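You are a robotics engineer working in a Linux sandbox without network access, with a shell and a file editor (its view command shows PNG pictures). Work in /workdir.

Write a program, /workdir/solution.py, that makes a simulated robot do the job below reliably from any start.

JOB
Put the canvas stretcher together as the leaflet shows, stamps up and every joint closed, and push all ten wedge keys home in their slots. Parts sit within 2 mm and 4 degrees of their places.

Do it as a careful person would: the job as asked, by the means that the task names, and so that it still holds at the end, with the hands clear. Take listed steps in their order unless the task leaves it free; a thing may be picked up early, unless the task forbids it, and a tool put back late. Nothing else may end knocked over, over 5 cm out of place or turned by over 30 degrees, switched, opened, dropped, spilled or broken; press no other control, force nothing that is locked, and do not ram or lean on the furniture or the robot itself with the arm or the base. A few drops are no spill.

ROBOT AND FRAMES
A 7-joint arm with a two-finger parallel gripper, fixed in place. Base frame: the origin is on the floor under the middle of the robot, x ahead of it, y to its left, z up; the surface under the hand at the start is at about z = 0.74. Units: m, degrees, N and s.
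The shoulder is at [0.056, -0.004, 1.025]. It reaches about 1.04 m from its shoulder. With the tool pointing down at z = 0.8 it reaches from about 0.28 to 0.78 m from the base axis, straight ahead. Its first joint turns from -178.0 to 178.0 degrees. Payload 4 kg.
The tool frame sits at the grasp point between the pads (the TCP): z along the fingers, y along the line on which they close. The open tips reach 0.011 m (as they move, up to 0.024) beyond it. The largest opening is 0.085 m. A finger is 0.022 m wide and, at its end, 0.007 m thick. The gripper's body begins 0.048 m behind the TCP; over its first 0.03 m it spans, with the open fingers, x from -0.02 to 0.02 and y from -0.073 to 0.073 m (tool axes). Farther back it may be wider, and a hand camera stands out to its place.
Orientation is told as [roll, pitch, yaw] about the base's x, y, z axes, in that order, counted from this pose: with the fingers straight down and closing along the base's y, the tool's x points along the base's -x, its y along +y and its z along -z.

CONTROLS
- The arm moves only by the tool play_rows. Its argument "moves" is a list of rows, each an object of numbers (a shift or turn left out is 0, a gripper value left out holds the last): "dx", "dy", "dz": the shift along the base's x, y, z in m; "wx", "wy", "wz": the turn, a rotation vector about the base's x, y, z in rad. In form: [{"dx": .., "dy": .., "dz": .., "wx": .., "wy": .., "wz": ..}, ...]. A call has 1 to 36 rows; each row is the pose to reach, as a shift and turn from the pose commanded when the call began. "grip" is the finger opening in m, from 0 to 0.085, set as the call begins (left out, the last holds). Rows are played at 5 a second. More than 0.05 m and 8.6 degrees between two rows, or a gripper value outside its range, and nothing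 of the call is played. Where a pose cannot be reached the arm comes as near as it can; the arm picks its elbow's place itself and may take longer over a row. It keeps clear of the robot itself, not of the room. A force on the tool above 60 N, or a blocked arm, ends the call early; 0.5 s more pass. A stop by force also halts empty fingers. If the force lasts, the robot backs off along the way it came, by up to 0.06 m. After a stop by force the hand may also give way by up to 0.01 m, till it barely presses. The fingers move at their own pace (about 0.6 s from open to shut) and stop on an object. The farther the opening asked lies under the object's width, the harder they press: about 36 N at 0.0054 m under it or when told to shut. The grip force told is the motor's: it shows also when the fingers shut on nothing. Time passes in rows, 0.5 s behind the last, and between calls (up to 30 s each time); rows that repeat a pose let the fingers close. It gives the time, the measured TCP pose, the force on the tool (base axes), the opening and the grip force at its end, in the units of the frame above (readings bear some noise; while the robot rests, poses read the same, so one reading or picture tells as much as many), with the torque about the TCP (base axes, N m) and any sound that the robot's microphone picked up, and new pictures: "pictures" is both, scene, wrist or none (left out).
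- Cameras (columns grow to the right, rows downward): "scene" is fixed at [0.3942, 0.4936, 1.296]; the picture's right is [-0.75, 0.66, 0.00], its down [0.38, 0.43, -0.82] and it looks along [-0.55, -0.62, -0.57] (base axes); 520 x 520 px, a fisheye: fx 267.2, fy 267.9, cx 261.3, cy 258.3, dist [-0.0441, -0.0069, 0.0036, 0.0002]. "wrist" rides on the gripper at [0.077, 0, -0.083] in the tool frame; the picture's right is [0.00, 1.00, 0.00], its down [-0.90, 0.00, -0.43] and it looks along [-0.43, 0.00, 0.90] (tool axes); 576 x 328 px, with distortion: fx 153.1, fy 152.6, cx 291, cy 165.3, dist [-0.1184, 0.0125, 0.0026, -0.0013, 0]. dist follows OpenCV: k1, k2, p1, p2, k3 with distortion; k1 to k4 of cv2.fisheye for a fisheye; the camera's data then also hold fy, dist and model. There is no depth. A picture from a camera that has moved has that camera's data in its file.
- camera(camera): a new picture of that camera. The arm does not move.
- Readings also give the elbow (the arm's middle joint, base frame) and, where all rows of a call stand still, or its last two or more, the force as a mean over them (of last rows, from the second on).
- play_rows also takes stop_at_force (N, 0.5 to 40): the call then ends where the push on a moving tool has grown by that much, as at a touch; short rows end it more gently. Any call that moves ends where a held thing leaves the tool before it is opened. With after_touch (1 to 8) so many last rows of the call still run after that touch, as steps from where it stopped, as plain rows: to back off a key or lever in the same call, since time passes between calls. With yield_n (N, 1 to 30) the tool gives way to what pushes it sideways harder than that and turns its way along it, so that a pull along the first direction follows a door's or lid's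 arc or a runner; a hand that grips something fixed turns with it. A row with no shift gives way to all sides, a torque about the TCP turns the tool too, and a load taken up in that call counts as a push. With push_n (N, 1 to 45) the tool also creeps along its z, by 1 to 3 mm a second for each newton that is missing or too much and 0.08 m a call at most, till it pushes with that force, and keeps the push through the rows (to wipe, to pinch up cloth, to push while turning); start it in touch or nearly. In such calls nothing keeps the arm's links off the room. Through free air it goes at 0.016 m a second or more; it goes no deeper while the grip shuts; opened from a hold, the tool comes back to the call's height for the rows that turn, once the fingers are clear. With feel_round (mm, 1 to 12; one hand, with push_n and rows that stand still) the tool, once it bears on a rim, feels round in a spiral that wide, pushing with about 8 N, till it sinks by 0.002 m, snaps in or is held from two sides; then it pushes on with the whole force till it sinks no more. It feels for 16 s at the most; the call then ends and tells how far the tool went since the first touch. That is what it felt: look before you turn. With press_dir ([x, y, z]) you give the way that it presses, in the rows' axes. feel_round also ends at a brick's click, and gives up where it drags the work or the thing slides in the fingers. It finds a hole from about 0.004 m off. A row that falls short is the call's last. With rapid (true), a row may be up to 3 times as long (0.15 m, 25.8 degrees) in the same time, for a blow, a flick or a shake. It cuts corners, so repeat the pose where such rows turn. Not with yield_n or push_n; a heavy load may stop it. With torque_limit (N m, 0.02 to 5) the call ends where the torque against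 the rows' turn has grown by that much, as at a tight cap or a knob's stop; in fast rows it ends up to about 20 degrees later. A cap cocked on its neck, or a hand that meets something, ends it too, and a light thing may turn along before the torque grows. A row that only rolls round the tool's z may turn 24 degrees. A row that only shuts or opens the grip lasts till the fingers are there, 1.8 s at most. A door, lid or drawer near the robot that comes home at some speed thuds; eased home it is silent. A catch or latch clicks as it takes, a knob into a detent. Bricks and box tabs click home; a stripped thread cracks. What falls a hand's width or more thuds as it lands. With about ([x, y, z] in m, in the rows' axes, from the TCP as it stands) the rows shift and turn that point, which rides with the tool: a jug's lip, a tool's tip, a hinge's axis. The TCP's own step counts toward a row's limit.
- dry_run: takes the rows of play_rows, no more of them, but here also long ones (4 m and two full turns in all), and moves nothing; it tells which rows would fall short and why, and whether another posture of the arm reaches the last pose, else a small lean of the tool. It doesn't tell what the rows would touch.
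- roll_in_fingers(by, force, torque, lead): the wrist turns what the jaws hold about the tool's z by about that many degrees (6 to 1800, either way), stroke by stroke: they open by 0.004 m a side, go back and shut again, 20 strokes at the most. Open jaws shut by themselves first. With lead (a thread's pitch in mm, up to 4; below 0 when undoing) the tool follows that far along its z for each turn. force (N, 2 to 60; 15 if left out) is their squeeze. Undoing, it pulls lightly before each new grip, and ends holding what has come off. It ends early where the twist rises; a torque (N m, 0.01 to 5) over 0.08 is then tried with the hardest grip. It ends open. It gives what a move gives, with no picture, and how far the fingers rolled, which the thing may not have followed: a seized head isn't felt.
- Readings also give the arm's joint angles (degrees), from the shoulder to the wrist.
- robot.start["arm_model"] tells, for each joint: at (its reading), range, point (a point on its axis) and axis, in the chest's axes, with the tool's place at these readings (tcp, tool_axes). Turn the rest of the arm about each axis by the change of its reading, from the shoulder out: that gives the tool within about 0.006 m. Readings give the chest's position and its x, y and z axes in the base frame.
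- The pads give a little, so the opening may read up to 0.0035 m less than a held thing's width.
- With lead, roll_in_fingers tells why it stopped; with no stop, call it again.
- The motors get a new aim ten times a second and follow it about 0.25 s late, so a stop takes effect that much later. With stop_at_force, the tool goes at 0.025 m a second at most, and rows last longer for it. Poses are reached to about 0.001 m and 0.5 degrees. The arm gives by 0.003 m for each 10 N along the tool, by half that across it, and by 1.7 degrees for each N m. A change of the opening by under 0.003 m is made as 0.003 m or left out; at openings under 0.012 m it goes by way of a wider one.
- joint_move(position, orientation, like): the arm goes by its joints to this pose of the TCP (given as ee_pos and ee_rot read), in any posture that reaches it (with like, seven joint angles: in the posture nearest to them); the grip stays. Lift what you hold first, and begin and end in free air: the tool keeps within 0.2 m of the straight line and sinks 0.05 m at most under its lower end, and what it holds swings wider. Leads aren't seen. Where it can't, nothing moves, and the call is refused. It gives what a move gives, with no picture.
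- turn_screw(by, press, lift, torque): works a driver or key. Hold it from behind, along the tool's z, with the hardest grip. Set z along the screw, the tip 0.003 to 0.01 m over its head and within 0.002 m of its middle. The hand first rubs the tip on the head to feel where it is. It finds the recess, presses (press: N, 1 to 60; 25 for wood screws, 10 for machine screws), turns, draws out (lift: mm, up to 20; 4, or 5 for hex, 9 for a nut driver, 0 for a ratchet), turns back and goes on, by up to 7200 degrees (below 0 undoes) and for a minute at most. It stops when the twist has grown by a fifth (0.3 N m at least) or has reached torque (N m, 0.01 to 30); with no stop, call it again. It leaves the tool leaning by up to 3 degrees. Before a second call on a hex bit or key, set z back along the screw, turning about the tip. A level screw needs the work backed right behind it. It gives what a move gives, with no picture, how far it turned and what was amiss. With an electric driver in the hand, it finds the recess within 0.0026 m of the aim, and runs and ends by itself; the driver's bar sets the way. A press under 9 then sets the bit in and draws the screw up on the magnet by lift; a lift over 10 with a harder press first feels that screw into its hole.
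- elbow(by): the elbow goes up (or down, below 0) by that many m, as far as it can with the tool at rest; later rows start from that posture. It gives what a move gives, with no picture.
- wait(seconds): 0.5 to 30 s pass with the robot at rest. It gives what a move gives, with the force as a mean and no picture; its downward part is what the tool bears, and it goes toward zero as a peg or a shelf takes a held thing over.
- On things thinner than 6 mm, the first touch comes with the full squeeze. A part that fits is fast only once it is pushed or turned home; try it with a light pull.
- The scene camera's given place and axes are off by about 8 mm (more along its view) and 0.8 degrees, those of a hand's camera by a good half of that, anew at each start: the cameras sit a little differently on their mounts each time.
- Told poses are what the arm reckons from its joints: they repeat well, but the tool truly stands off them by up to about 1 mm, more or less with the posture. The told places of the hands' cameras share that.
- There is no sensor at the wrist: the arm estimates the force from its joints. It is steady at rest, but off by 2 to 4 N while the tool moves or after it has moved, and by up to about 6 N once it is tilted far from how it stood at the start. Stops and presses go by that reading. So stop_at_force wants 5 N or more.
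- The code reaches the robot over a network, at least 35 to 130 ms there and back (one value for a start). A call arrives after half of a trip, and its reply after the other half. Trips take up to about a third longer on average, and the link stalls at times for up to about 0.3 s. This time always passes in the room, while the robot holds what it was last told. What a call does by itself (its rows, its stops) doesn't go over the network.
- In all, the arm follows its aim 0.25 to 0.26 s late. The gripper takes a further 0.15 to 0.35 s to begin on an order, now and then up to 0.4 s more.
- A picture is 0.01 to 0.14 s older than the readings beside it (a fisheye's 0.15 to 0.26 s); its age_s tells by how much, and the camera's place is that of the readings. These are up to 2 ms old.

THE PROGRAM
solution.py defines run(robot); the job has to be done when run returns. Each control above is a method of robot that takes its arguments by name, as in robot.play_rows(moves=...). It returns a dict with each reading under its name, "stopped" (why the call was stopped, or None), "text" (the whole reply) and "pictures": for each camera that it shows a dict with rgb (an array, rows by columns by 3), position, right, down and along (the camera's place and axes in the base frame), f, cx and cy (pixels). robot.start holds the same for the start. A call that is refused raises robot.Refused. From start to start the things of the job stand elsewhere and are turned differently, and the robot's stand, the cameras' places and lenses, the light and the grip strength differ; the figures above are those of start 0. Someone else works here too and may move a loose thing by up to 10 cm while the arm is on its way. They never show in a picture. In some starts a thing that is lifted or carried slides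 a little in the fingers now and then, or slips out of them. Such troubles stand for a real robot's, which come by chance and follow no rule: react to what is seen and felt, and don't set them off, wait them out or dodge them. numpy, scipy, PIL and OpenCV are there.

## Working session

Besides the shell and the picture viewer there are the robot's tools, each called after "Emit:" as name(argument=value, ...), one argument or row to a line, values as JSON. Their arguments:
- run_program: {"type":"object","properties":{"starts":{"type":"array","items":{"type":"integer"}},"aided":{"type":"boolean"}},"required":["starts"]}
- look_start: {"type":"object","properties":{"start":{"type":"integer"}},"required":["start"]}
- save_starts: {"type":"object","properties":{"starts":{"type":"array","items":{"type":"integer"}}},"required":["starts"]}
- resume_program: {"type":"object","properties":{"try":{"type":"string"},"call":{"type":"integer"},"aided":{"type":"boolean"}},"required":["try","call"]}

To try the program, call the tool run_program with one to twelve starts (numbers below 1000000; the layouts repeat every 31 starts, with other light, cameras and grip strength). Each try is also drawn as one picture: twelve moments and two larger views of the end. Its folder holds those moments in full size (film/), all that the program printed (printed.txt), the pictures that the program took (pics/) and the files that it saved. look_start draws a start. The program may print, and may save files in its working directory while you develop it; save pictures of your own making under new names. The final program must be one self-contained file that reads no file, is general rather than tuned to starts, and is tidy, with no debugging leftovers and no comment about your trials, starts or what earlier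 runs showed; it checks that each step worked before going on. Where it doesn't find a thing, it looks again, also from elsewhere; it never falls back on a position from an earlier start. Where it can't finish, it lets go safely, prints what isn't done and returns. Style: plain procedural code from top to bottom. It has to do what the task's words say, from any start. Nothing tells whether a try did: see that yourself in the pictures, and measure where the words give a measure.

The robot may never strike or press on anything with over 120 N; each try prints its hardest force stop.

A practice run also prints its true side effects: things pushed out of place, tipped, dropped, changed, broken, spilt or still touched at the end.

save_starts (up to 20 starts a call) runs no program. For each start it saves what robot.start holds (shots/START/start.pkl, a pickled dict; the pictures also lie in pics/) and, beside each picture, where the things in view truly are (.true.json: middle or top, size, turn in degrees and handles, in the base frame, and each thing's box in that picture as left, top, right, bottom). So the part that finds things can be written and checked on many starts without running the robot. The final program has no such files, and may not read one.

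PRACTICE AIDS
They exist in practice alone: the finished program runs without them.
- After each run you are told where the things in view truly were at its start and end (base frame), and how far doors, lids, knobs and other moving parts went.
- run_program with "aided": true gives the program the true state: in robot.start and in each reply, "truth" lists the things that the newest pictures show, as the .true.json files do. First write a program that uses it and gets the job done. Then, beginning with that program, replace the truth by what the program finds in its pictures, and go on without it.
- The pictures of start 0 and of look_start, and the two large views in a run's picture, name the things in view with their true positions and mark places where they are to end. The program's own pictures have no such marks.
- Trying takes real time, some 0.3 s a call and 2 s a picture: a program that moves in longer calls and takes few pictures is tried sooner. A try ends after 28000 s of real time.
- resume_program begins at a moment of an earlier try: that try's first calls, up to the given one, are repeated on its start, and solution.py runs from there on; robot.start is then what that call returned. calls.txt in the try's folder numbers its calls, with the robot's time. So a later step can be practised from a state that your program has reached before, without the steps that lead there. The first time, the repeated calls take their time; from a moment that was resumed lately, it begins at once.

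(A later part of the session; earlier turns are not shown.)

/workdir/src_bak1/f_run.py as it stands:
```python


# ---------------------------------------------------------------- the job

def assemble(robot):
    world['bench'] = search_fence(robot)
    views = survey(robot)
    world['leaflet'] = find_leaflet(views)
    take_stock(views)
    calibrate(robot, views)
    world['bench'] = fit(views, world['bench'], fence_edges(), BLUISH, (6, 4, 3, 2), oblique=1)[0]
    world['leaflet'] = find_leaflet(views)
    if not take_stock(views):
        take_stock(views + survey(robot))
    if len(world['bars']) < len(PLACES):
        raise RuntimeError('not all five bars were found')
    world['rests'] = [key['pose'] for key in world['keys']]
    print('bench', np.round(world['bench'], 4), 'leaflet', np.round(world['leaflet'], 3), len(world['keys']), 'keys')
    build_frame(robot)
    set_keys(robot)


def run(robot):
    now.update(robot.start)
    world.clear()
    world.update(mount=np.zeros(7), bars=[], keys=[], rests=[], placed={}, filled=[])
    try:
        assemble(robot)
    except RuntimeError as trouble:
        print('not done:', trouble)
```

```bash
cd /workdir && cat src/c_motion.py src/f_run.py src/z_debug.py
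```

```text
# ---------------------------------------------------------------- the arm

def tcp():
    return np.array(now['ee_pos'], float)


def tool():
    return Rotation.from_euler('xyz', now['ee_rot'], degrees=True).as_matrix() @ np.diag([-1.0, 1.0, -1.0])


def orient(heading, lean=(0.0, 0.0)):
    """Tool axes with the camera's side at this heading and the fingers leaning (forward, left)."""
    return (Rotation.from_rotvec([0, 0, heading]) * Rotation.from_rotvec([lean[1], -lean[0], 0])).as_matrix() @ DOWN


def heading_and_lean(axes):
    turn = Rotation.from_matrix(axes @ DOWN)
    heading = wrap(2 * np.arctan2(*turn.as_quat()[2:]))
    swing = (Rotation.from_rotvec([0, 0, -heading]) * turn).as_rotvec()
    return heading, np.array([-swing[1], swing[0]])


def azimuth(point):
    return np.arctan2(point[1] - SHOULDER[1], point[0] - SHOULDER[0])


def radius(point):
    return np.hypot(point[0] - SHOULDER[0], point[1] - SHOULDER[1])


def finger_reach(opening):
    """How far the fingertips stand beyond the TCP."""
    return np.sqrt(0.056 ** 2 - (opening / 2 - 0.006) ** 2) - 0.0329


def strain(point, axes):
    """Zero for an easy pose. From about 1 on it is out of reach, awkward or too near the leaflet."""
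    wrist = point - HAND * axes[:, 2]
    arm = wrist - SHOULDER
    span = np.linalg.norm(arm)
    total = max(0, span - 0.70) / 0.026 + max(0, 0.28 - span) / 0.028 + max(0, 0.22 - radius(wrist)) / 0.04
    span = np.clip(span, 0.2, 0.73)
    slope = np.arctan2(arm[2], radius(wrist)) - np.arccos((span ** 2 + FOREARM ** 2 - UPPER_ARM ** 2) / (2 * span * FOREARM))
    out = unit(azimuth(wrist))
    bend = axes[:, 2] @ (np.sin(slope) * out - np.cos(slope) * UP)
    sideways = abs(axes[:, 2] @ np.cross(UP, out))
    total += max(0, 0.25 - (np.hypot(bend, sideways) if bend > 0 else sideways + 2 * bend)) / 0.15
    if 'leaflet' in world:
        left, right, front = world['leaflet']
        hand = np.array([(0.095, 0.04, -0.075), (0.095, -0.04, -0.075), (0, 0.065, -0.05), (0, -0.065, -0.05),
                         (0, 0.05, -0.2), (0, -0.05, -0.2), (0.05, 0, -0.2)]) @ axes.T + point
        x, y, z = put(inverse(world['bench']), hand).T
        gap = np.max([left - x, x - right, front + 0.45 * (z - TABLE) - y, z - TABLE - 0.27], 0).min()
        total += max(0, 0.015 - gap) / 0.015
    return total


def play(robot, shifts, turns=None, **options):
    turns = np.zeros((len(shifts), 3)) if turns is None else turns
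    rows = [dict(zip(('dx', 'dy', 'dz', 'wx', 'wy', 'wz'), map(float, [*d, *w]))) for d, w in zip(shifts, turns)]
    now.update(robot.play_rows(moves=rows, **options))
    if now['stopped'] and 'stop_at_force' not in options:
        print('  stopped:', now['stopped'])


def shift(robot, by, axes=None, step=0.03, **options):
    """Move in a straight line, and turn a little to the given axes. Tells how far the tool really went."""
    before = tcp()
    turn = np.zeros(3) if axes is None else Rotation.from_matrix(axes @ tool().T).as_rotvec()
    count = int(max(1, np.ceil(np.linalg.norm(by) / step), np.ceil(np.linalg.norm(turn) / 0.08)))
    share = np.arange(1, count + 1)[:, None] / count
    play(robot, share * by, share * turn, **options)
    return tcp() - before


def move(robot, point, axes=None, **options):
    shift(robot, point - tcp(), axes, **options)


def settle(robot, point, axes, within=0.0006):
    for _ in range(3):
        if np.linalg.norm(point - tcp()) < within and Rotation.from_matrix(axes @ tool().T).magnitude() < 0.009:
            return
        move(robot, point, axes)


def grip(robot, opening):
    play(robot, np.zeros((4, 3)), grip=float(opening))


def feel(robot, by, force=5, step=0.008):
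    """Move slowly until something resists. Tells whether it did."""
    shift(robot, by, step=step, stop_at_force=force)
    return bool(now['stopped'])


def route(start, end, clear_of):
    """Points of a way from start to end that stays clear_of in front of the fence and off the robot."""
    corners = [start, end]
    if 'bench' in world:
        a, b = put(inverse(world['bench']), corners)
        if apart(a, b) > 0.12 or clear_of > 0.1:
            corners = [start, *put(world['bench'], [(p[0], min(p[1], -clear_of), p[2]) for p in (a, b)]), end]
    return np.array(corners if len(corners) == 4 else [start, start, end, end])


def travel(robot, point, axes, clear_of=0.06, speed=0.044, about=np.zeros(3), **options):
    """A long move above the things on the table. All turning is done on the middle leg of the way.

    The route is that of the point about, given in the tool's axes."""
    start, start_axes = tcp(), tool()
    (heading, lean), (end_heading, end_lean) = heading_and_lean(start_axes), heading_and_lean(axes)
    swing = wrap(azimuth(point - HAND * axes[:, 2]) - azimuth(start - HAND * start_axes[:, 2]))
    joint = np.radians(now['joint angles'][6])
    turn = min((wrap(end_heading - heading) + k * 2 * np.pi for k in (0, -1, 1)),
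               key=lambda t: max(abs(joint + t - swing), 3.3) + 0.01 * abs(t))
    corners = route(start + start_axes @ about, point + axes @ about, clear_of if abs(turn) > 0.1 else min(clear_of, 0.1))
    nearest = min(radius(corners[0]), radius(corners[3]), 0.33)
    poses = []
    for leg in range(3):
        a, b = corners[leg], corners[leg + 1]
        size = np.linalg.norm(b - a) / speed
        if leg == 1:
            size += max(0.01, np.hypot(turn, np.linalg.norm(end_lean - lean)) / (3.1 * speed) - 0.5 * size)
        for t in np.linspace(0, 1, int(np.ceil(size)) + 1)[1:]:
            done = (0, t, 1)[leg]
            r = orient(heading + turn * done, lean + (end_lean - lean) * done)
            p = a + (b - a) * t
            p = p + unit(azimuth(p)) * max(0, nearest - radius(p))
            poses.append((p - r @ about, r))
    rows, last = [], (start, start_axes)
    for p, r in poses:
        delta = Rotation.from_matrix(r @ last[1].T).as_rotvec()
        count = int(max(1, np.ceil(np.linalg.norm(p - last[0]) / 0.048), np.ceil(np.linalg.norm(delta) / 0.145)))
        rows += [(last[0] + (p - last[0]) * i / count, Rotation.from_rotvec(delta * i / count).as_matrix() @ last[1])
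                 for i in range(1, count + 1)]
        last = (p, r)
    origin = (start, start_axes)
    while rows:
        count = 1
        while count < min(36, len(rows)) and Rotation.from_matrix(rows[count][1] @ origin[1].T).magnitude() < 3.0:
            count += 1
        chunk, rows = rows[:count], rows[count:]
        play(robot, [p - origin[0] for p, _ in chunk],
             [Rotation.from_matrix(r @ origin[1].T).as_rotvec() for _, r in chunk], **options)
        origin = chunk[-1]
        if now['stopped']:
            return False
    return True


def straighten(robot, point, axes):
    """Go by the joints to a high pose, with the elbow up and the wrist not wound round."""
    angles = Rotation.from_matrix(axes @ np.diag([-1.0, 1.0, -1.0])).as_euler('xyz', degrees=True)
    try:
        now.update(robot.joint_move(position=[float(x) for x in point], orientation=[float(x) for x in angles],
                                    like=[float(np.degrees(azimuth(point))), 15, 0, 90, 0, 75, 0]))
    except robot.Refused:
        travel(robot, point, axes)


def rise(robot, height=0.815):
    if tcp()[2] < height - 0.002:
        shift(robot, UP * (height - tcp()[2]))


def picture(robot):
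    return make_view(robot.camera(camera='wrist')['pictures']['wrist'])


def look_at(robot, point, height, headings):
    """Take a picture of a point from about that height, with the camera's side at one of the headings if it can."""
    options = []
    for extra, heading in [(0.02 * i, h) for i, h in enumerate(headings)] + [(0.8, azimuth(point))]:
        for forward in (0, 0.15, 0.3, 0.45, 0.6, -0.15):
            for up in (0, 0.04, 0.08):
                axes = orient(heading, (forward, 0))
                place = np.array([*point[:2], BAR_TOP]) - axes[:, 2] * (height + up) - axes @ CAMERA
                cost = extra + 2 * abs(forward) + 4 * up + 2 * strain(place, axes) + wound(place, heading)
                options.append((cost + 50 * max(0, 0.812 - place[2]), place, axes))
    _, place, axes = min(options, key=lambda option: option[0])
    rise(robot)
    if not travel(robot, place, axes):
        recover(robot)
        travel(robot, place, axes)
    return picture(robot)


def wound(point, heading):
    """A small cost for a heading that winds the wrist to near its end."""
    return 0.3 * max(0, abs(wrap(heading - azimuth(point))) - 1.6)


def recover(robot):
    """Get back into an easy posture high over the table."""
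    rise(robot, 0.9)
    heading = np.clip(wrap(azimuth(tcp()) - world['bench'][2] - QUARTER), -0.8, 0.8) + world['bench'][2] + QUARTER
    straighten(robot, np.array([SHOULDER[0], SHOULDER[1], 1.0]) + 0.42 * unit(heading), orient(heading))


# ---------------------------------------------------------------- the job

def get_to_know_the_bench(robot):
    world['bench'] = search_fence(robot)
    views = survey(robot)
    world['leaflet'] = find_leaflet(views)
    take_stock(views)
    calibrate(robot, views)
    world['bench'] = fit(views, world['bench'], fence_edges(), BLUISH, (6, 4, 3, 2), oblique=1)[0]
    world['leaflet'] = find_leaflet(views)
    if not take_stock(views):
        take_stock(views + survey(robot))
    if len(world['bars']) < len(PLACES):
        raise RuntimeError('not all five bars were found')
    world['rests'] = [key['pose'] for key in world['keys']]
    print('bench', np.round(world['bench'], 4), 'leaflet', np.round(world['leaflet'], 3), len(world['keys']), 'keys')


def keys_stage(robot):
    set_keys(robot, [slot for slot in SLOTS if slot[2] == LOWER])
    if not set_keys(robot, SLOTS):
        raise RuntimeError('not every key is home and square')


def assemble(robot):
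    get_to_know_the_bench(robot)
    build_frame(robot)
    keys_stage(robot)


def withdraw(robot):
    """Set down whatever is still held and take the hand well up."""
    if now['grasp_force'] > 10 and now['opening'] > 0.01:
        feel(robot, UP * (TABLE + 0.01 - tcp()[2]))
        let_go(robot, min(0.085, now['opening'] + 0.008))
    rise(robot, 0.95)


def run(robot):
    now.update(robot.start)
    world.clear()
    world.update(mount=np.zeros(7), bars=[], keys=[], rests=[], placed={}, filled=[], vain=[])
    try:
        assemble(robot)
        print('done: the frame is closed and all ten keys are home')
    except (RuntimeError, robot.Refused) as trouble:
        print(f'not done: {trouble}; {len(world["placed"])} of 5 bars are joined and {len(world["filled"])} of 10 keys are in')
    withdraw(robot)


# ---------------------------------------------------------------- debug
import pickle as _pk, builtins as _b, traceback as _tb, sys as _sys
_log=open('log.txt','w'); _n=[0]
def print(*a):
    s=' '.join(map(str,a)); _log.write(f'## [{_n[0]}] {s}\n'); _log.flush()
class _R:
    def __init__(s,r): s.r=r; s.start=r.start; s.Refused=r.Refused
    def __getattr__(s,name):
        def call(**kw):
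            out=getattr(s.r,name)(**kw); _n[0]+=1
            f=_sys._getframe(1); st=[]
            while f and len(st)<5: st.append(f.f_code.co_name); f=f.f_back
            st='<'.join(x for x in st if x not in('play','<listcomp>'))
            if 'ee_pos' in out:
                m=kw.get('moves',[{}])[-1]
                _log.write(f"{_n[0]} {out['clock']} {st} d={np.round([1000*m.get(k,0) for k in('dx','dy','dz')],1).tolist()} {out['ee_pos']} {out['ee_rot']} F{out['contact_force']} op{out['opening']} {[int(j) for j in out['joint angles']]} {(out['stopped'] or '')[:60]} {out.get('sound') or ''}\n")
            else: _log.write(f'{_n[0]} PIC {st}\n')
            if out.get('truth'):
                _log.write('   T '+' '.join(f"{t['name'][0]}{t['centre']}{t['yaw']:.0f}/{t['tilt']}" for t in out['truth'] if t['name'][:4] in('long','shor','cros','wedg') and np.hypot(*(np.array(t['centre'][:2])-tcp()[:2]))<0.45)+'\n')
            return out
        return call
_run=run
def _wrap(name):
    f=globals()[name]
    def g(*a,**k):
        _pk.dump(world,open(f'w_{_n[0]:04d}_{name}.pkl','wb')); return f(*a,**k)
    globals()[name]=g
for _k in ('build_frame','join_bar','close_frame','tighten','set_keys','set_key'):
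    if _k in globals(): _wrap(_k)
def run(robot):
    try: _run(_R(robot))
    except Exception: print(_tb.format_exc()); _b.print(_tb.format_exc())
    _pk.dump(world,open('w_end.pkl','wb')); _log.close()
    _b.print(''.join([l for l in open('log.txt') if l.startswith('##')][-1:]))
```

```bash
cd /workdir && sed -n 1,290p src/d_job.py
```

```text
# ---------------------------------------------------------------- where things are

def high_view(robot, heading, distance, lean):
    straighten(robot, np.array([SHOULDER[0], SHOULDER[1], 1.07]) + distance * unit(heading), orient(heading, (lean, 0)))
    return picture(robot)


def search_fence(robot):
    views = []
    for distance, lean in ((0.42, 0.2), (0.48, 0.35)):
        for pair in ((-30, 15), (55, -70), (-110, 100)):
            views += [high_view(robot, np.radians(heading), distance, lean) for heading in pair]
            bench = find_fence(views)
            if bench is not None:
                return bench
    raise RuntimeError('the fence was not found')


def survey(robot):
    """Pictures of the whole table."""
    rise(robot, 0.9)
    ahead = world['bench'][2] + QUARTER
    return ([high_view(robot, ahead + np.radians(side), 0.32, 0.0) for side in (-60, -20, 20, 60)]
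            + [high_view(robot, ahead + np.radians(side), 0.53, 0.33) for side in (50, 17, -17, -50)])


def take_stock(views):
    """Note the loose bars and keys that the pictures of the whole table show."""
    middle, size = on_bench((np.mean(TABLE_X), np.mean(TABLE_Y), 0)), (1.45, 0.75)
    placed = list(world['placed'].values())
    bars = [bar for bar in find_bars(views, middle, size)
            if all(part_distance(p, spine(bar['kind'], bar['pose'])).min() > 0 for p in placed)]
    world['bars'] = []
    for kind, count in (('long', 2), ('short', 2), ('cross', 1)):
        count -= sum(p['kind'] == kind for p in placed)
        world['bars'] += [bar for bar in bars if bar['kind'] == kind][:count]
    keys = [key for key in find_keys(views, middle, size, 0.002) if not in_a_slot(key['pose'])]
    world['keys'] = [key for key in keys if key['score'] > 0.45][:len(SLOTS) - len(world['filled'])]
    return len(world['bars']) + len(placed) == len(PLACES) and len(world['keys']) + len(world['filled']) == len(SLOTS)


def calibrate(robot, far_views):
    """Find the hand camera's true place by looking at the bars from several places and sides."""
    centre = on_bench((0.175, -0.15, 0))
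    for bar in sorted(world['bars'], key=lambda b: apart(b['pose'], centre)):
        ahead = azimuth(bar['pose'])
        views = [look_at(robot, bar['pose'] + aside * unit(ahead + np.radians(turn) + QUARTER), height, [ahead + np.radians(turn)])
                 for turn, height, aside in ((-125, 0.16, 0.05), (-75, 0.26, -0.05), (-25, 0.16, 0.06),
                                             (25, 0.26, -0.06), (75, 0.16, 0.05), (125, 0.22, -0.05))]
        world['mount'] = np.zeros(7)
        count, error = fit_mount(far_views + views, [dict(b) for b in world['bars'] if b['score'] > 0.5])
        print('camera mount', np.round(world['mount'], 4), count, round(error, 2))
        if count > 800 and error < 0.3 and np.abs(world['mount'][3:6]).max() < 0.035:
            return
    raise RuntimeError('the hand camera could not be calibrated')


def see_bar(robot, bar):
    """Look at a loose bar from above and note its pose and its slotted side. Follows it if it has been moved."""
    kind = bar['kind']
    others = [p for p in world['bars'] + list(world['placed'].values()) if p is not bar]
    low = height = {'long': 0.24, 'short': 0.2, 'cross': 0.2}[kind]
    for attempt in range(5):
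        pose = bar['pose']
        view = look_at(robot, pose, height, [pose[2] + QUARTER, pose[2] - QUARTER])
        found = [b for b in find_bars([view], pose, (LENGTH[kind] + 0.3, 0.45)) if b['kind'] == kind and b['score'] > 0.5
                 and all(p['kind'] != kind or apart(p['pose'], b['pose']) > 0.025 for p in others)]
        if not found:
            if height > low:
                return False
            height = 0.4
            continue
        seen = min(found, key=lambda b: apart(b['pose'], pose))['pose']
        seen, share = fit([view], seen, bar_edges(kind), BRIGHT)
        side = stamp_side(view, seen) if kind != 'cross' else np.cos(seen[2] - pose[2])
        bar['pose'] = compose(seen, (0, 0, np.pi * (side < 0)))
        close = apart(seen, pose) < 0.025 and abs(np.sin(seen[2] - pose[2])) < 0.2 and (height <= low or attempt > 2)
        print(f'  {kind} bar at', np.round(bar['pose'], 4), f'edges {share:.2f} stamp {side:.2f}')
        if close and share > 0.5 and (abs(side) > 0.12 or kind == 'cross'):
            return True
        height = low - 0.01 * attempt
    return False


def track_bar(robot, bar):
    """As see_bar, but searches the whole table for a bar that is gone."""
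    for _ in range(3):
        if see_bar(robot, bar):
            return
        old = world['bars']
        take_stock(survey(robot))
        for known in sorted(old, key=lambda b: b is bar):
            same = [b for b in world['bars'] if b['kind'] == known['kind']]
            if same:
                seen = min(same, key=lambda b: apart(b['pose'], known['pose']))
                world['bars'] = [b for b in world['bars'] if b is not seen]
                known['pose'] = compose(seen['pose'], (0, 0, np.pi * (np.cos(seen['pose'][2] - known['pose'][2]) < 0)))
        world['bars'] = old
    raise RuntimeError(f'a {bar["kind"]} bar was not found')


# ---------------------------------------------------------------- carrying bars

def obstacle_distance(points, but=None):
    """Distance from the nearest bar or key, the keys' rests included."""
    bars = [part_distance(p, points) for p in world['bars'] + list(world['placed'].values()) if p is not but]
    keys = [box_distance(key['pose'], 0.048, 0.046, points) for key in world['keys'] if key is not but]
    rests = [box_distance(pose, *REST, points) for pose in world['rests']]
    return np.min(bars + keys + rests + [np.ones(np.shape(points)[:-1])], 0)


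def hold_pose(pose, hold):
    """TCP and tool axes that hold a part of this pose. A hold is (offset, turn, lean, opening, tip height)."""
    offset, turn, lean, opening, height = hold
    axes = orient(pose[2] + turn, lean)
    height += 0.011 * abs(axes[2, 0]) + opening / 2 * abs(axes[2, 1])
    middle = (height + max(height, BAR_TOP)) / 2
    tips = put(pose, (offset, 0, middle)) + axes[:, 2] * (height - middle) / axes[2, 2]
    return tips - finger_reach(opening) * axes[:, 2], axes


def choose_hold(bar, poses, height, offsets, rolls=(0.0,), turns=(0.0, np.pi)):
    """The easiest way to hold a bar at all of the poses, with room for the fingers at the first."""
    width = WIDTH[bar['kind']]
    fingers = np.array([(x, side * (width / 2 + y)) for x in (-0.011, 0, 0.011) for y in (0.004, 0.012) for side in (-1, 1)])
    options = []
    for rank, offset in enumerate(offsets):
        points = put(poses[0], fingers + (offset, 0))
        tips = height if fence_distance(points).min() > 0.004 else max(height, FENCE_TOP + 0.0025)
        base = 0.08 * rank + 20 * (tips - height) + 400 * max(0, 0.003 - obstacle_distance(points, bar).min())
        for turn in turns:
            for forward in (0, 0.12, 0.24, 0.36, 0.48, 0.6, -0.12, -0.24):
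                for left in rolls:
                    hold = (offset, turn, (forward, left), width, tips)
                    places = [hold_pose(pose, hold) for pose in poses]
                    worst = max(strain(p + UP * up, axes) for p, axes in places for up in (0, 0.035))
                    cost = (base + 1.5 * abs(forward) + 5 * abs(left) + 1.5 * worst + 10 * max(0, worst - 0.9)
                            + max(wound(p, pose[2] + turn) for (p, _), pose in zip(places, poses)))
                    options.append((cost, worst, hold))
    return min(options, key=lambda option: option[0])


def still_there(robot, bar):
    """Check from right above a bar that its edges are where they were."""
    view, shape = picture(robot), bar_edges(bar['kind'])
    shape = shape[in_sight(view, project(view, put(bar['pose'], shape[:, :3])))]
    if len(shape) < 10:
        return True
    pose, share = fit([view], bar['pose'], shape, BRIGHT, (5, 3))
    print('  check', np.round(relative(bar['pose'], pose) * (1000, 1000, 57.3), 1), round(share, 2), len(shape))
    return share > 0.35 and abs(relative(bar['pose'], pose)[1]) < 0.003


def grasp_bar(robot, bar, hold):
    """Go down on a bar and shut the fingers. Tells whether they hold it."""
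    point, axes = hold_pose(bar['pose'], hold)
    width = hold[3]
    down = axes[:, 2] / -axes[2, 2]
    opening = width + 0.011 + 0.03 * abs(hold[2][1])
    if not travel(robot, point - down * (0.805 - point[2]), axes, grip=float(opening)):
        recover(robot)
        return False
    if not still_there(robot, bar):
        print('  the bar has been moved')
        return False
    move(robot, point - down * (BAR_TOP + 0.005 - hold[4]), axes)
    if not feel(robot, point - tcp(), 7):
        grip(robot, 0)
        if -0.004 < now['opening'] - width < 0.002 + 0.02 * abs(hold[2][1]):
            return True
    print('  the bar is not between the fingers')
    let_go(robot, opening)
    return False


def let_go(robot, opening):
    grip(robot, opening)
    axes = tool()
    shift(robot, axes[:, 2] / axes[2, 2] * 0.03)
    rise(robot)


def holding(width):
    return now['opening'] > width - 0.005


def carry_bar(robot, bar, goal, hold):
    """Lift a bar, carry it low over the others and lay it down. Tells whether it got there."""
    if not grasp_bar(robot, bar, hold):
        return False
    width, start = hold[3], bar['pose']
    point, axes = hold_pose(goal, hold)
    about = axes.T @ (np.array([*goal[:2], point[2]]) - point)
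    shift(robot, UP * 0.04, step=0.015)
    arrived = holding(width) and travel(robot, point + UP * 0.04, axes, LENGTH[bar['kind']] / 2 + 0.005, 0.03, about)
    if arrived and holding(width):
        move(robot, point + UP * 0.024, axes)
    if not holding(width):
        print('  the bar has slipped out')
        bar['pose'] = np.array([*(tcp() + tool() @ about)[:2], heading_and_lean(tool())[0] - hold[1]])
        rise(robot, 0.85)
        return False
    if not arrived or feel(robot, -UP * 0.034) and tcp()[2] > point[2] + 0.009:
        print('  the bar cannot be laid down there')
        point, axes = hold_pose(start, hold)
        move(robot, np.array([*tcp()[:2], point[2] + 0.04]))
        travel(robot, point + UP * 0.04, axes, LENGTH[bar['kind']] / 2 + 0.005, 0.03, about)
        feel(robot, -UP * 0.05)
        let_go(robot, width + 0.012)
        return False
    bar['pose'] = np.array(goal, float)
    let_go(robot, width + 0.011 + 0.03 * abs(hold[2][1]))
    return True


def carrying_hold(bar, goal):
    offsets = (0, 0.02, -0.02, 0.04, -0.04) + (0.06, -0.06) * (bar['kind'] == 'long')
    best = choose_hold(bar, [bar['pose'], goal], TABLE + 0.003, offsets)
    if best[1] > 0.9:
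        best = choose_hold(bar, [bar['pose'], goal], TABLE + 0.003, offsets, (0, 0.1, -0.1, 0.2, -0.2, 0.3, -0.3))
    return best


def free_places(bar):
    """Poses where a bar is out of the way and easy to reach, the best first."""
    kind = bar['kind']
    grid = np.stack(np.meshgrid(np.arange(*TABLE_X, 0.015), np.arange(*TABLE_Y, 0.015)), -1).reshape(-1, 2)
    centres = put(world['bench'], grid)
    distance = np.linalg.norm(centres - SHOULDER[:2], axis=1)
    centres, distance = centres[(distance > 0.31) & (distance < 0.68)], distance[(distance > 0.31) & (distance < 0.68)]
    left, right, front = world['leaflet']
    found = []
    for angle in bar['pose'][2] + np.radians(np.arange(-90, 90, 15)):
        points = centres[:, None] + spine(kind, (0, 0, angle))
        x, y = np.moveaxis(put(inverse(world['bench']), points), -1, 0)
        room = np.min([obstacle_distance(points, bar), fence_distance(points),
                       box_distance(on_bench((0.178, -0.14, 0)), 0.37, 0.32, points),
                       np.max([left - x, x - right, front - y], 0) - 0.03,
                       x - TABLE_X[0], TABLE_X[1] - x, y - TABLE_Y[0] + 0.005], 0).min(1) - WIDTH[kind] / 2
        cost = (np.linalg.norm(centres - bar['pose'][:2], axis=1) + 0.05 * abs(angle - bar['pose'][2])
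                + 25 * np.maximum(0, 0.035 - room) + 2 * np.maximum(0, distance - 0.6))
        found += [(cost[i], np.array([*centres[i], angle])) for i in np.argsort(cost)[:4] if room[i] > 0.012]
    return [pose for _, pose in sorted(found, key=lambda f: f[0])]


def park(robot, bar):
    """Lay a bar aside, within easy reach."""
    for _ in range(4):
        track_bar(robot, bar)
        options = []
        for goal in free_places(bar)[:16]:
            options.append((*carrying_hold(bar, goal), goal))
            if options[-1][1] < 0.9:
                break
        if not options:
            break
        _, _, hold, goal = min(options, key=lambda option: option[1])
        print(f'laying a {bar["kind"]} bar aside')
        if carry_bar(robot, bar, goal, hold):
            return
    raise RuntimeError(f'a {bar["kind"]} bar could not be laid aside')


def ready_pose(name):
    """Where a bar is laid before it is slid into its place, in the bench frame."""
    return np.array(PLACES[name]) + {'far': (0.022, -0.02, 0), 'left': (0.02, -0.055, 0), 'right': (0.003, -0.055, 0),
                                     'middle': (0.002, -0.035, 0), 'near': (0.002, -0.053, 0)}[name]


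def in_the_way(bar, name):
    lane = np.vstack([spine(bar['kind'], on_bench(pose)) for pose in (PLACES[name], ready_pose(name))])
    return [other for other in world['bars']
            if other is not bar and part_distance(other, lane).min() < WIDTH[bar['kind']] / 2 + 0.017]


def bring(robot, bar, name):
    """Get a bar to lie ready in front of its place, the right way round."""
    ready = on_bench(ready_pose(name))
    for _ in range(8):
        for other in in_the_way(bar, name):
            park(robot, other)
        track_bar(robot, bar)
        if bar['kind'] == 'cross' and np.cos(bar['pose'][2] - ready[2]) < 0:
            bar['pose'] = compose(bar['pose'], (0, 0, np.pi))
        x, y, angle = relative(world['bench'], bar['pose']) - ready_pose(name)
        if name == 'far' and np.hypot(x, y) < 0.05 and abs(wrap(angle)) < 0.1:
            return
        if abs(x) < 0.012 and -0.02 < y < 0.008 and abs(wrap(angle)) < 0.06:
```

```bash
cd /workdir && sed -n 290,560p src/d_job.py
```

```text
        if abs(x) < 0.012 and -0.02 < y < 0.008 and abs(wrap(angle)) < 0.06:
            return
        goals = [ready] + [compose(ready, (0, 0, np.pi))] * (bar['kind'] == 'cross')
        _, worst, hold, goal = min(((*carrying_hold(bar, goal), goal) for goal in goals), key=lambda option: option[0])
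        if worst > 0.9 and radius(bar['pose']) > 0.68 or hold[2][1]:
            park(robot, bar)
        else:
            carry_bar(robot, bar, goal, hold)
    raise RuntimeError(f'the {name} bar could not be laid ready')


# ---------------------------------------------------------------- joining bars

def bench_axes():
    return unit(world['bench'][2]), unit(world['bench'][2] + QUARTER)


def bench_x(point):
    return put(inverse(world['bench']), point[:2])[0]


def bench_y(point):
    return put(inverse(world['bench']), point[:2])[1]


def held_point(local):
    return tcp() + tool() @ local


def take_for_sliding(robot, bar, name, offsets, height):
    """Grip a bar that lies ready and square it with the bench.

    Returns the tool axes to keep, and the bar's middle in the tool's axes."""
    goal = on_bench(PLACES[name])
    hold = choose_hold(bar, [bar['pose'], goal], height, offsets, turns=(0.0,) if name == 'middle' else (0.0, np.pi))[2]
    if not grasp_bar(robot, bar, hold):
        return None, None
    middle = tool().T @ (np.array([*bar['pose'][:2], TABLE + 0.01]) - tcp()) * (1, 0, 1)
    axes = hold_pose(goal, hold)[1]
    shift(robot, held_point(middle) - tcp() - axes @ middle - UP * 0.001, axes)
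    return axes, middle


def slide_to(robot, local, axes, x, y, step=0.01):
    """Slide the held bar on the table until a point of it is at (x, y) of the bench."""
    right, ahead = bench_axes()
    point = tcp() + axes @ local
    shift(robot, right * (x - bench_x(point)) + ahead * (y - bench_y(point)), axes, step)


def press(robot, direction, distance, force=7):
    """Slide the held bar until it meets something, and bear on the table again."""
    for _ in range(4):
        before = tcp()
        if not feel(robot, direction * distance, force):
            return False
        gone = (tcp() - before) @ direction
        distance = max(0.008, distance - gone)
        shift(robot, -UP * 0.0008)
        if gone < 0.0012:
            break
    return True


def note_placed(bar, name, pose):
    world['bars'] = [b for b in world['bars'] if b is not bar]
    bar['pose'] = pose
    world['placed'][name] = bar


def lay_first_bar(robot, bar):
    """Slide the first long bar into the fence's corner, leaving a little play at its end."""
    right, ahead = bench_axes()
    for _ in range(4):
        bring(robot, bar, 'far')
        axes, middle = take_for_sliding(robot, bar, 'far', (0, 0.03, -0.03, 0.06, -0.06), FENCE_TOP + 0.0025)
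        if axes is None:
            continue
        slide_to(robot, middle, axes, 0.178, -0.023)
        press(robot, -right, 0.012)
        shift(robot, right * 0.002)
        press(robot, ahead, 0.012)
        let_go(robot, 0.05)
        track_bar(robot, bar)
        x, y, angle = relative(on_bench(PLACES['far']), bar['pose'])
        print(f'first long bar: {1000 * x:.1f} and {1000 * y:.1f} mm from the corner, {np.degrees(angle):.2f} degrees')
        if -0.001 < x < 0.005 and abs(y) < 0.003 and abs(angle) < 0.015:
            return note_placed(bar, 'far', bar['pose'])
    raise RuntimeError('the first long bar is not in the corner')


def see_placed(view, name, sides='both', ends=False):
    bar = world['placed'][name]
    pose = bar['pose'] if name == 'far' else sweep(view, bar['pose'], bar_edges(bar['kind'], 'both', False))
    pose, share = fit([view], pose, bar_edges(bar['kind'], sides, ends), BRIGHT, (8, 5, 3, 2) if ends else (5, 3, 2))
    if share > 0.25:
        bar['pose'] = pose if ends else compose(pose, (relative(pose, bar['pose'])[0], 0, 0))
    return share > 0.25


def see_far_bar(robot):
    view = look_at(robot, world['placed']['far']['pose'], 0.19, [world['bench'][2] + QUARTER])
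    see_placed(view, 'far', ends=True)
    return world['placed']['far']['pose']


def find_way_in(robot, local, axes, x, face, step=0.0007):
    """Slide a point of the held bar through the mouth of a joint at (x, face), trying to both sides of x."""
    right, ahead = bench_axes()
    for side in (0, 1, -1, 0, 2, -2, 1, -1, 3, -3, 4, -4):
        lane = x + side * step
        slide_to(robot, local, axes, lane, face - 0.007)
        lag = 0.0
        while lag < 0.003:
            point = held_point(local)
            if bench_y(point) > face + 0.004:
                return True
            free = bench_y(point) < face - 0.0005
            lag += 0.002 - shift(robot, ahead * 0.002 + right * (lane - bench_x(point)) * free, axes if free else None) @ ahead
        print(f'  the tenon missed at {1000 * (lane - x):.1f} mm')
        face = 0.5 * (face + bench_y(held_point(local)))
        shift(robot, -ahead * lag)
    return False


def join_bar(robot, bar, name):
    """Slide a short bar or the crossbar into the first long bar."""
    right, ahead = bench_axes()
    length = LENGTH[bar['kind']]
    for attempt in range(4):
        bring(robot, bar, name)
        far = see_far_bar(robot)
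        x = bench_x(far) + PLACES[name][0] - 0.175 + {'left': -0.001, 'right': 0.001, 'middle': 0}[name]
        face = bench_y(far) - 0.02
        forward = np.sign(unit(bar['pose'][2]) @ ahead)
        offsets = (0.04, 0.02) if name == 'middle' else (0, 0.02 * forward, -0.02 * forward)
        axes, middle = take_for_sliding(robot, bar, name, offsets, FENCE_TOP + 0.0025 if name == 'left' else TABLE + 0.003)
        if axes is None:
            continue
        tip = middle + axes.T @ ahead * length / 2
        entered = find_way_in(robot, tip, axes, x, face)
        if entered:
            press(robot, ahead, (length - BODY) / 2 + 0.004)
        gap = face - BODY / 2 - bench_y(held_point(middle))
        print(f'{name} bar: {1000 * gap:.1f} mm short of its place')
        if entered and gap < 0.0025:
            pose = np.array([*held_point(middle)[:2], on_bench(PLACES[name])[2]])
            let_go(robot, WIDTH[bar['kind']] + 0.01)
            return note_placed(bar, name, pose)
        slide_to(robot, tip, axes, bench_x(held_point(tip)), face - 0.015)
        slide_to(robot, middle, axes, *ready_pose(name)[:2])
        bar['pose'] = np.array([*held_point(middle)[:2], bar['pose'][2]])
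        let_go(robot, WIDTH[bar['kind']] + 0.01)
    raise RuntimeError(f'the {name} bar would not go into the long bar')


def near_end_x(name):
    bar = world['placed'][name]
    ends = put(bar['pose'], [(end * LENGTH[bar['kind']] / 2, 0) for end in (-1, 1)])
    return bench_x(min(ends, key=bench_y))


def close_frame(robot, bar):
    """Slide the second long bar onto the three tenons."""
    right, ahead = bench_axes()
    for attempt in range(4):
        bring(robot, bar, 'near')
        view = look_at(robot, on_bench((0.177, -0.2, 0)), 0.22, [world['bench'][2] + QUARTER, world['bench'][2] - QUARTER])
        for name in ('left', 'right', 'middle'):
            see_placed(view, name, 'both' if name == 'middle' else 'outer')
        bar['pose'] = fit([view], bar['pose'], bar_edges('long'), BRIGHT)[0]
        left_x, middle_x, right_x = [near_end_x(name) for name in ('left', 'middle', 'right')]
        home = bench_y(world['placed']['far']['pose']) - 0.2
        print(f'tenons at {1000 * left_x:.1f}, {1000 * middle_x:.1f} and {1000 * right_x:.1f} mm')
        axes, middle = take_for_sliding(robot, bar, 'near', (-0.045, 0.045, -0.07, 0.07), TABLE + 0.003)
        if axes is None:
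            continue
        entered = find_way_in(robot, middle, axes, (left_x + right_x) / 2, home - 0.04, 0.001)
        entered = entered and find_way_in(robot, middle, axes, middle_x, home - 0.018)
        if entered:
            press(robot, ahead, 0.02)
        gap = home - bench_y(held_point(middle))
        print(f'second long bar: {1000 * gap:.1f} mm short of its place')
        if entered and gap < 0.003:
            pose = np.array([*held_point(middle)[:2], on_bench(PLACES['near'])[2]])
            let_go(robot, 0.05)
            return note_placed(bar, 'near', pose)
        slide_to(robot, middle, axes, bench_x(held_point(middle)), ready_pose('near')[1])
        bar['pose'] = np.array([*held_point(middle)[:2], bar['pose'][2]])
        let_go(robot, 0.05)
    raise RuntimeError('the second long bar would not go onto the tenons')


def push(robot, point, heading, tip_height, start, distance, force):
    """Push at a point with the edge of the shut fingers, from start before it to distance past it at most."""
    direction = unit(heading)
    options = []
    for turn in (0, np.pi):
        for forward in (0, 0.1, -0.1, 0.2, -0.2):
            axes = orient(heading + turn, (forward, 0))
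            tips = np.array([*point[:2], tip_height + 0.011 * abs(forward)]) - direction * (0.011 + start)
            place = tips - finger_reach(0) * axes[:, 2]
            options.append((2 * abs(forward) + strain(place, axes) + wound(place, heading + turn), place, axes))
    _, place, axes = min(options, key=lambda option: option[0])
    rise(robot)
    if not travel(robot, place + UP * (0.805 - place[2]), axes, grip=0.0):
        return recover(robot)
    move(robot, place + UP * (BAR_TOP + 0.005 - tip_height), axes)
    if not feel(robot, place - tcp(), 6):
        feel(robot, direction * (start + distance), force, 0.0015)
        shift(robot, -direction * 0.004)
    rise(robot)


def frame_error():
    """How far the worst bar is from its place, reckoned from the first one."""
    frame = compose(world['placed']['far']['pose'], inverse(PLACES['far']))
    worst = 0.0
    for name, bar in world['placed'].items():
        x, y, angle = np.abs(relative(compose(frame, PLACES[name]), bar['pose']))
        worst = max(worst, x * (bar['kind'] == 'long'), y + angle * LENGTH[bar['kind']] / 2)
    return worst


def see_frame(robot):
    """Measure the five bars from above. Tells whether all were seen."""
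    view = look_at(robot, on_bench((0.175, -0.125, 0)), 0.27, [world['bench'][2] + QUARTER])
    seen = [see_placed(view, name, 'both' if name == 'middle' else 'outer', name in ('far', 'near')) for name in PLACES]
    frame = compose(world['placed']['far']['pose'], inverse(PLACES['far']))
    for name in ('left', 'right', 'middle'):
        bar = world['placed'][name]
        bar['pose'] = compose(bar['pose'], (relative(bar['pose'], compose(frame, PLACES[name]))[0], 0, 0))
    print('  ' + ' '.join(f'{n} {np.round(relative(compose(frame, PLACES[n]), b["pose"]) * (1000, 1000, 57.3), 1)}' for n, b in world['placed'].items()))
    return all(seen)


def tighten(robot):
    """Push the frame together against the fence until every joint is closed."""
    ahead = world['bench'][2] + QUARTER
    for _ in range(4):
        if frame_error() > 0.003:
            see_frame(robot)
        for name in ('near', 'right', 'near'):
            point = put(world['placed'][name]['pose'], (0, 0.02))
            push(robot, point, ahead if name == 'near' else ahead + QUARTER, TABLE + 0.004, 0.01, 0.025, 10)
        seen = see_frame(robot)
        print(f'frame: the worst bar is {1000 * frame_error():.1f} mm from its place')
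        if seen and frame_error() < 0.0017:
            return
    raise RuntimeError('the joints would not close')


def build_frame(robot):
    def effort(bar, name):
        x, y, angle = relative(on_bench(PLACES[name]), bar['pose'])
        return np.hypot(x, y) + 0.1 * abs(np.sin(angle)) + len(in_the_way(bar, name))

    def loose(kind):
        return [bar for bar in world['bars'] if bar['kind'] == kind]

    lay_first_bar(robot, min(loose('long'), key=lambda bar: effort(bar, 'far')))
    while loose('short'):
        join_bar(robot, *min(((bar, name) for bar in loose('short') for name in ('left', 'right')
                              if name not in world['placed']), key=lambda choice: effort(*choice)))
    join_bar(robot, loose('cross')[0], 'middle')
    close_frame(robot, loose('long')[0])
    tighten(robot)
```

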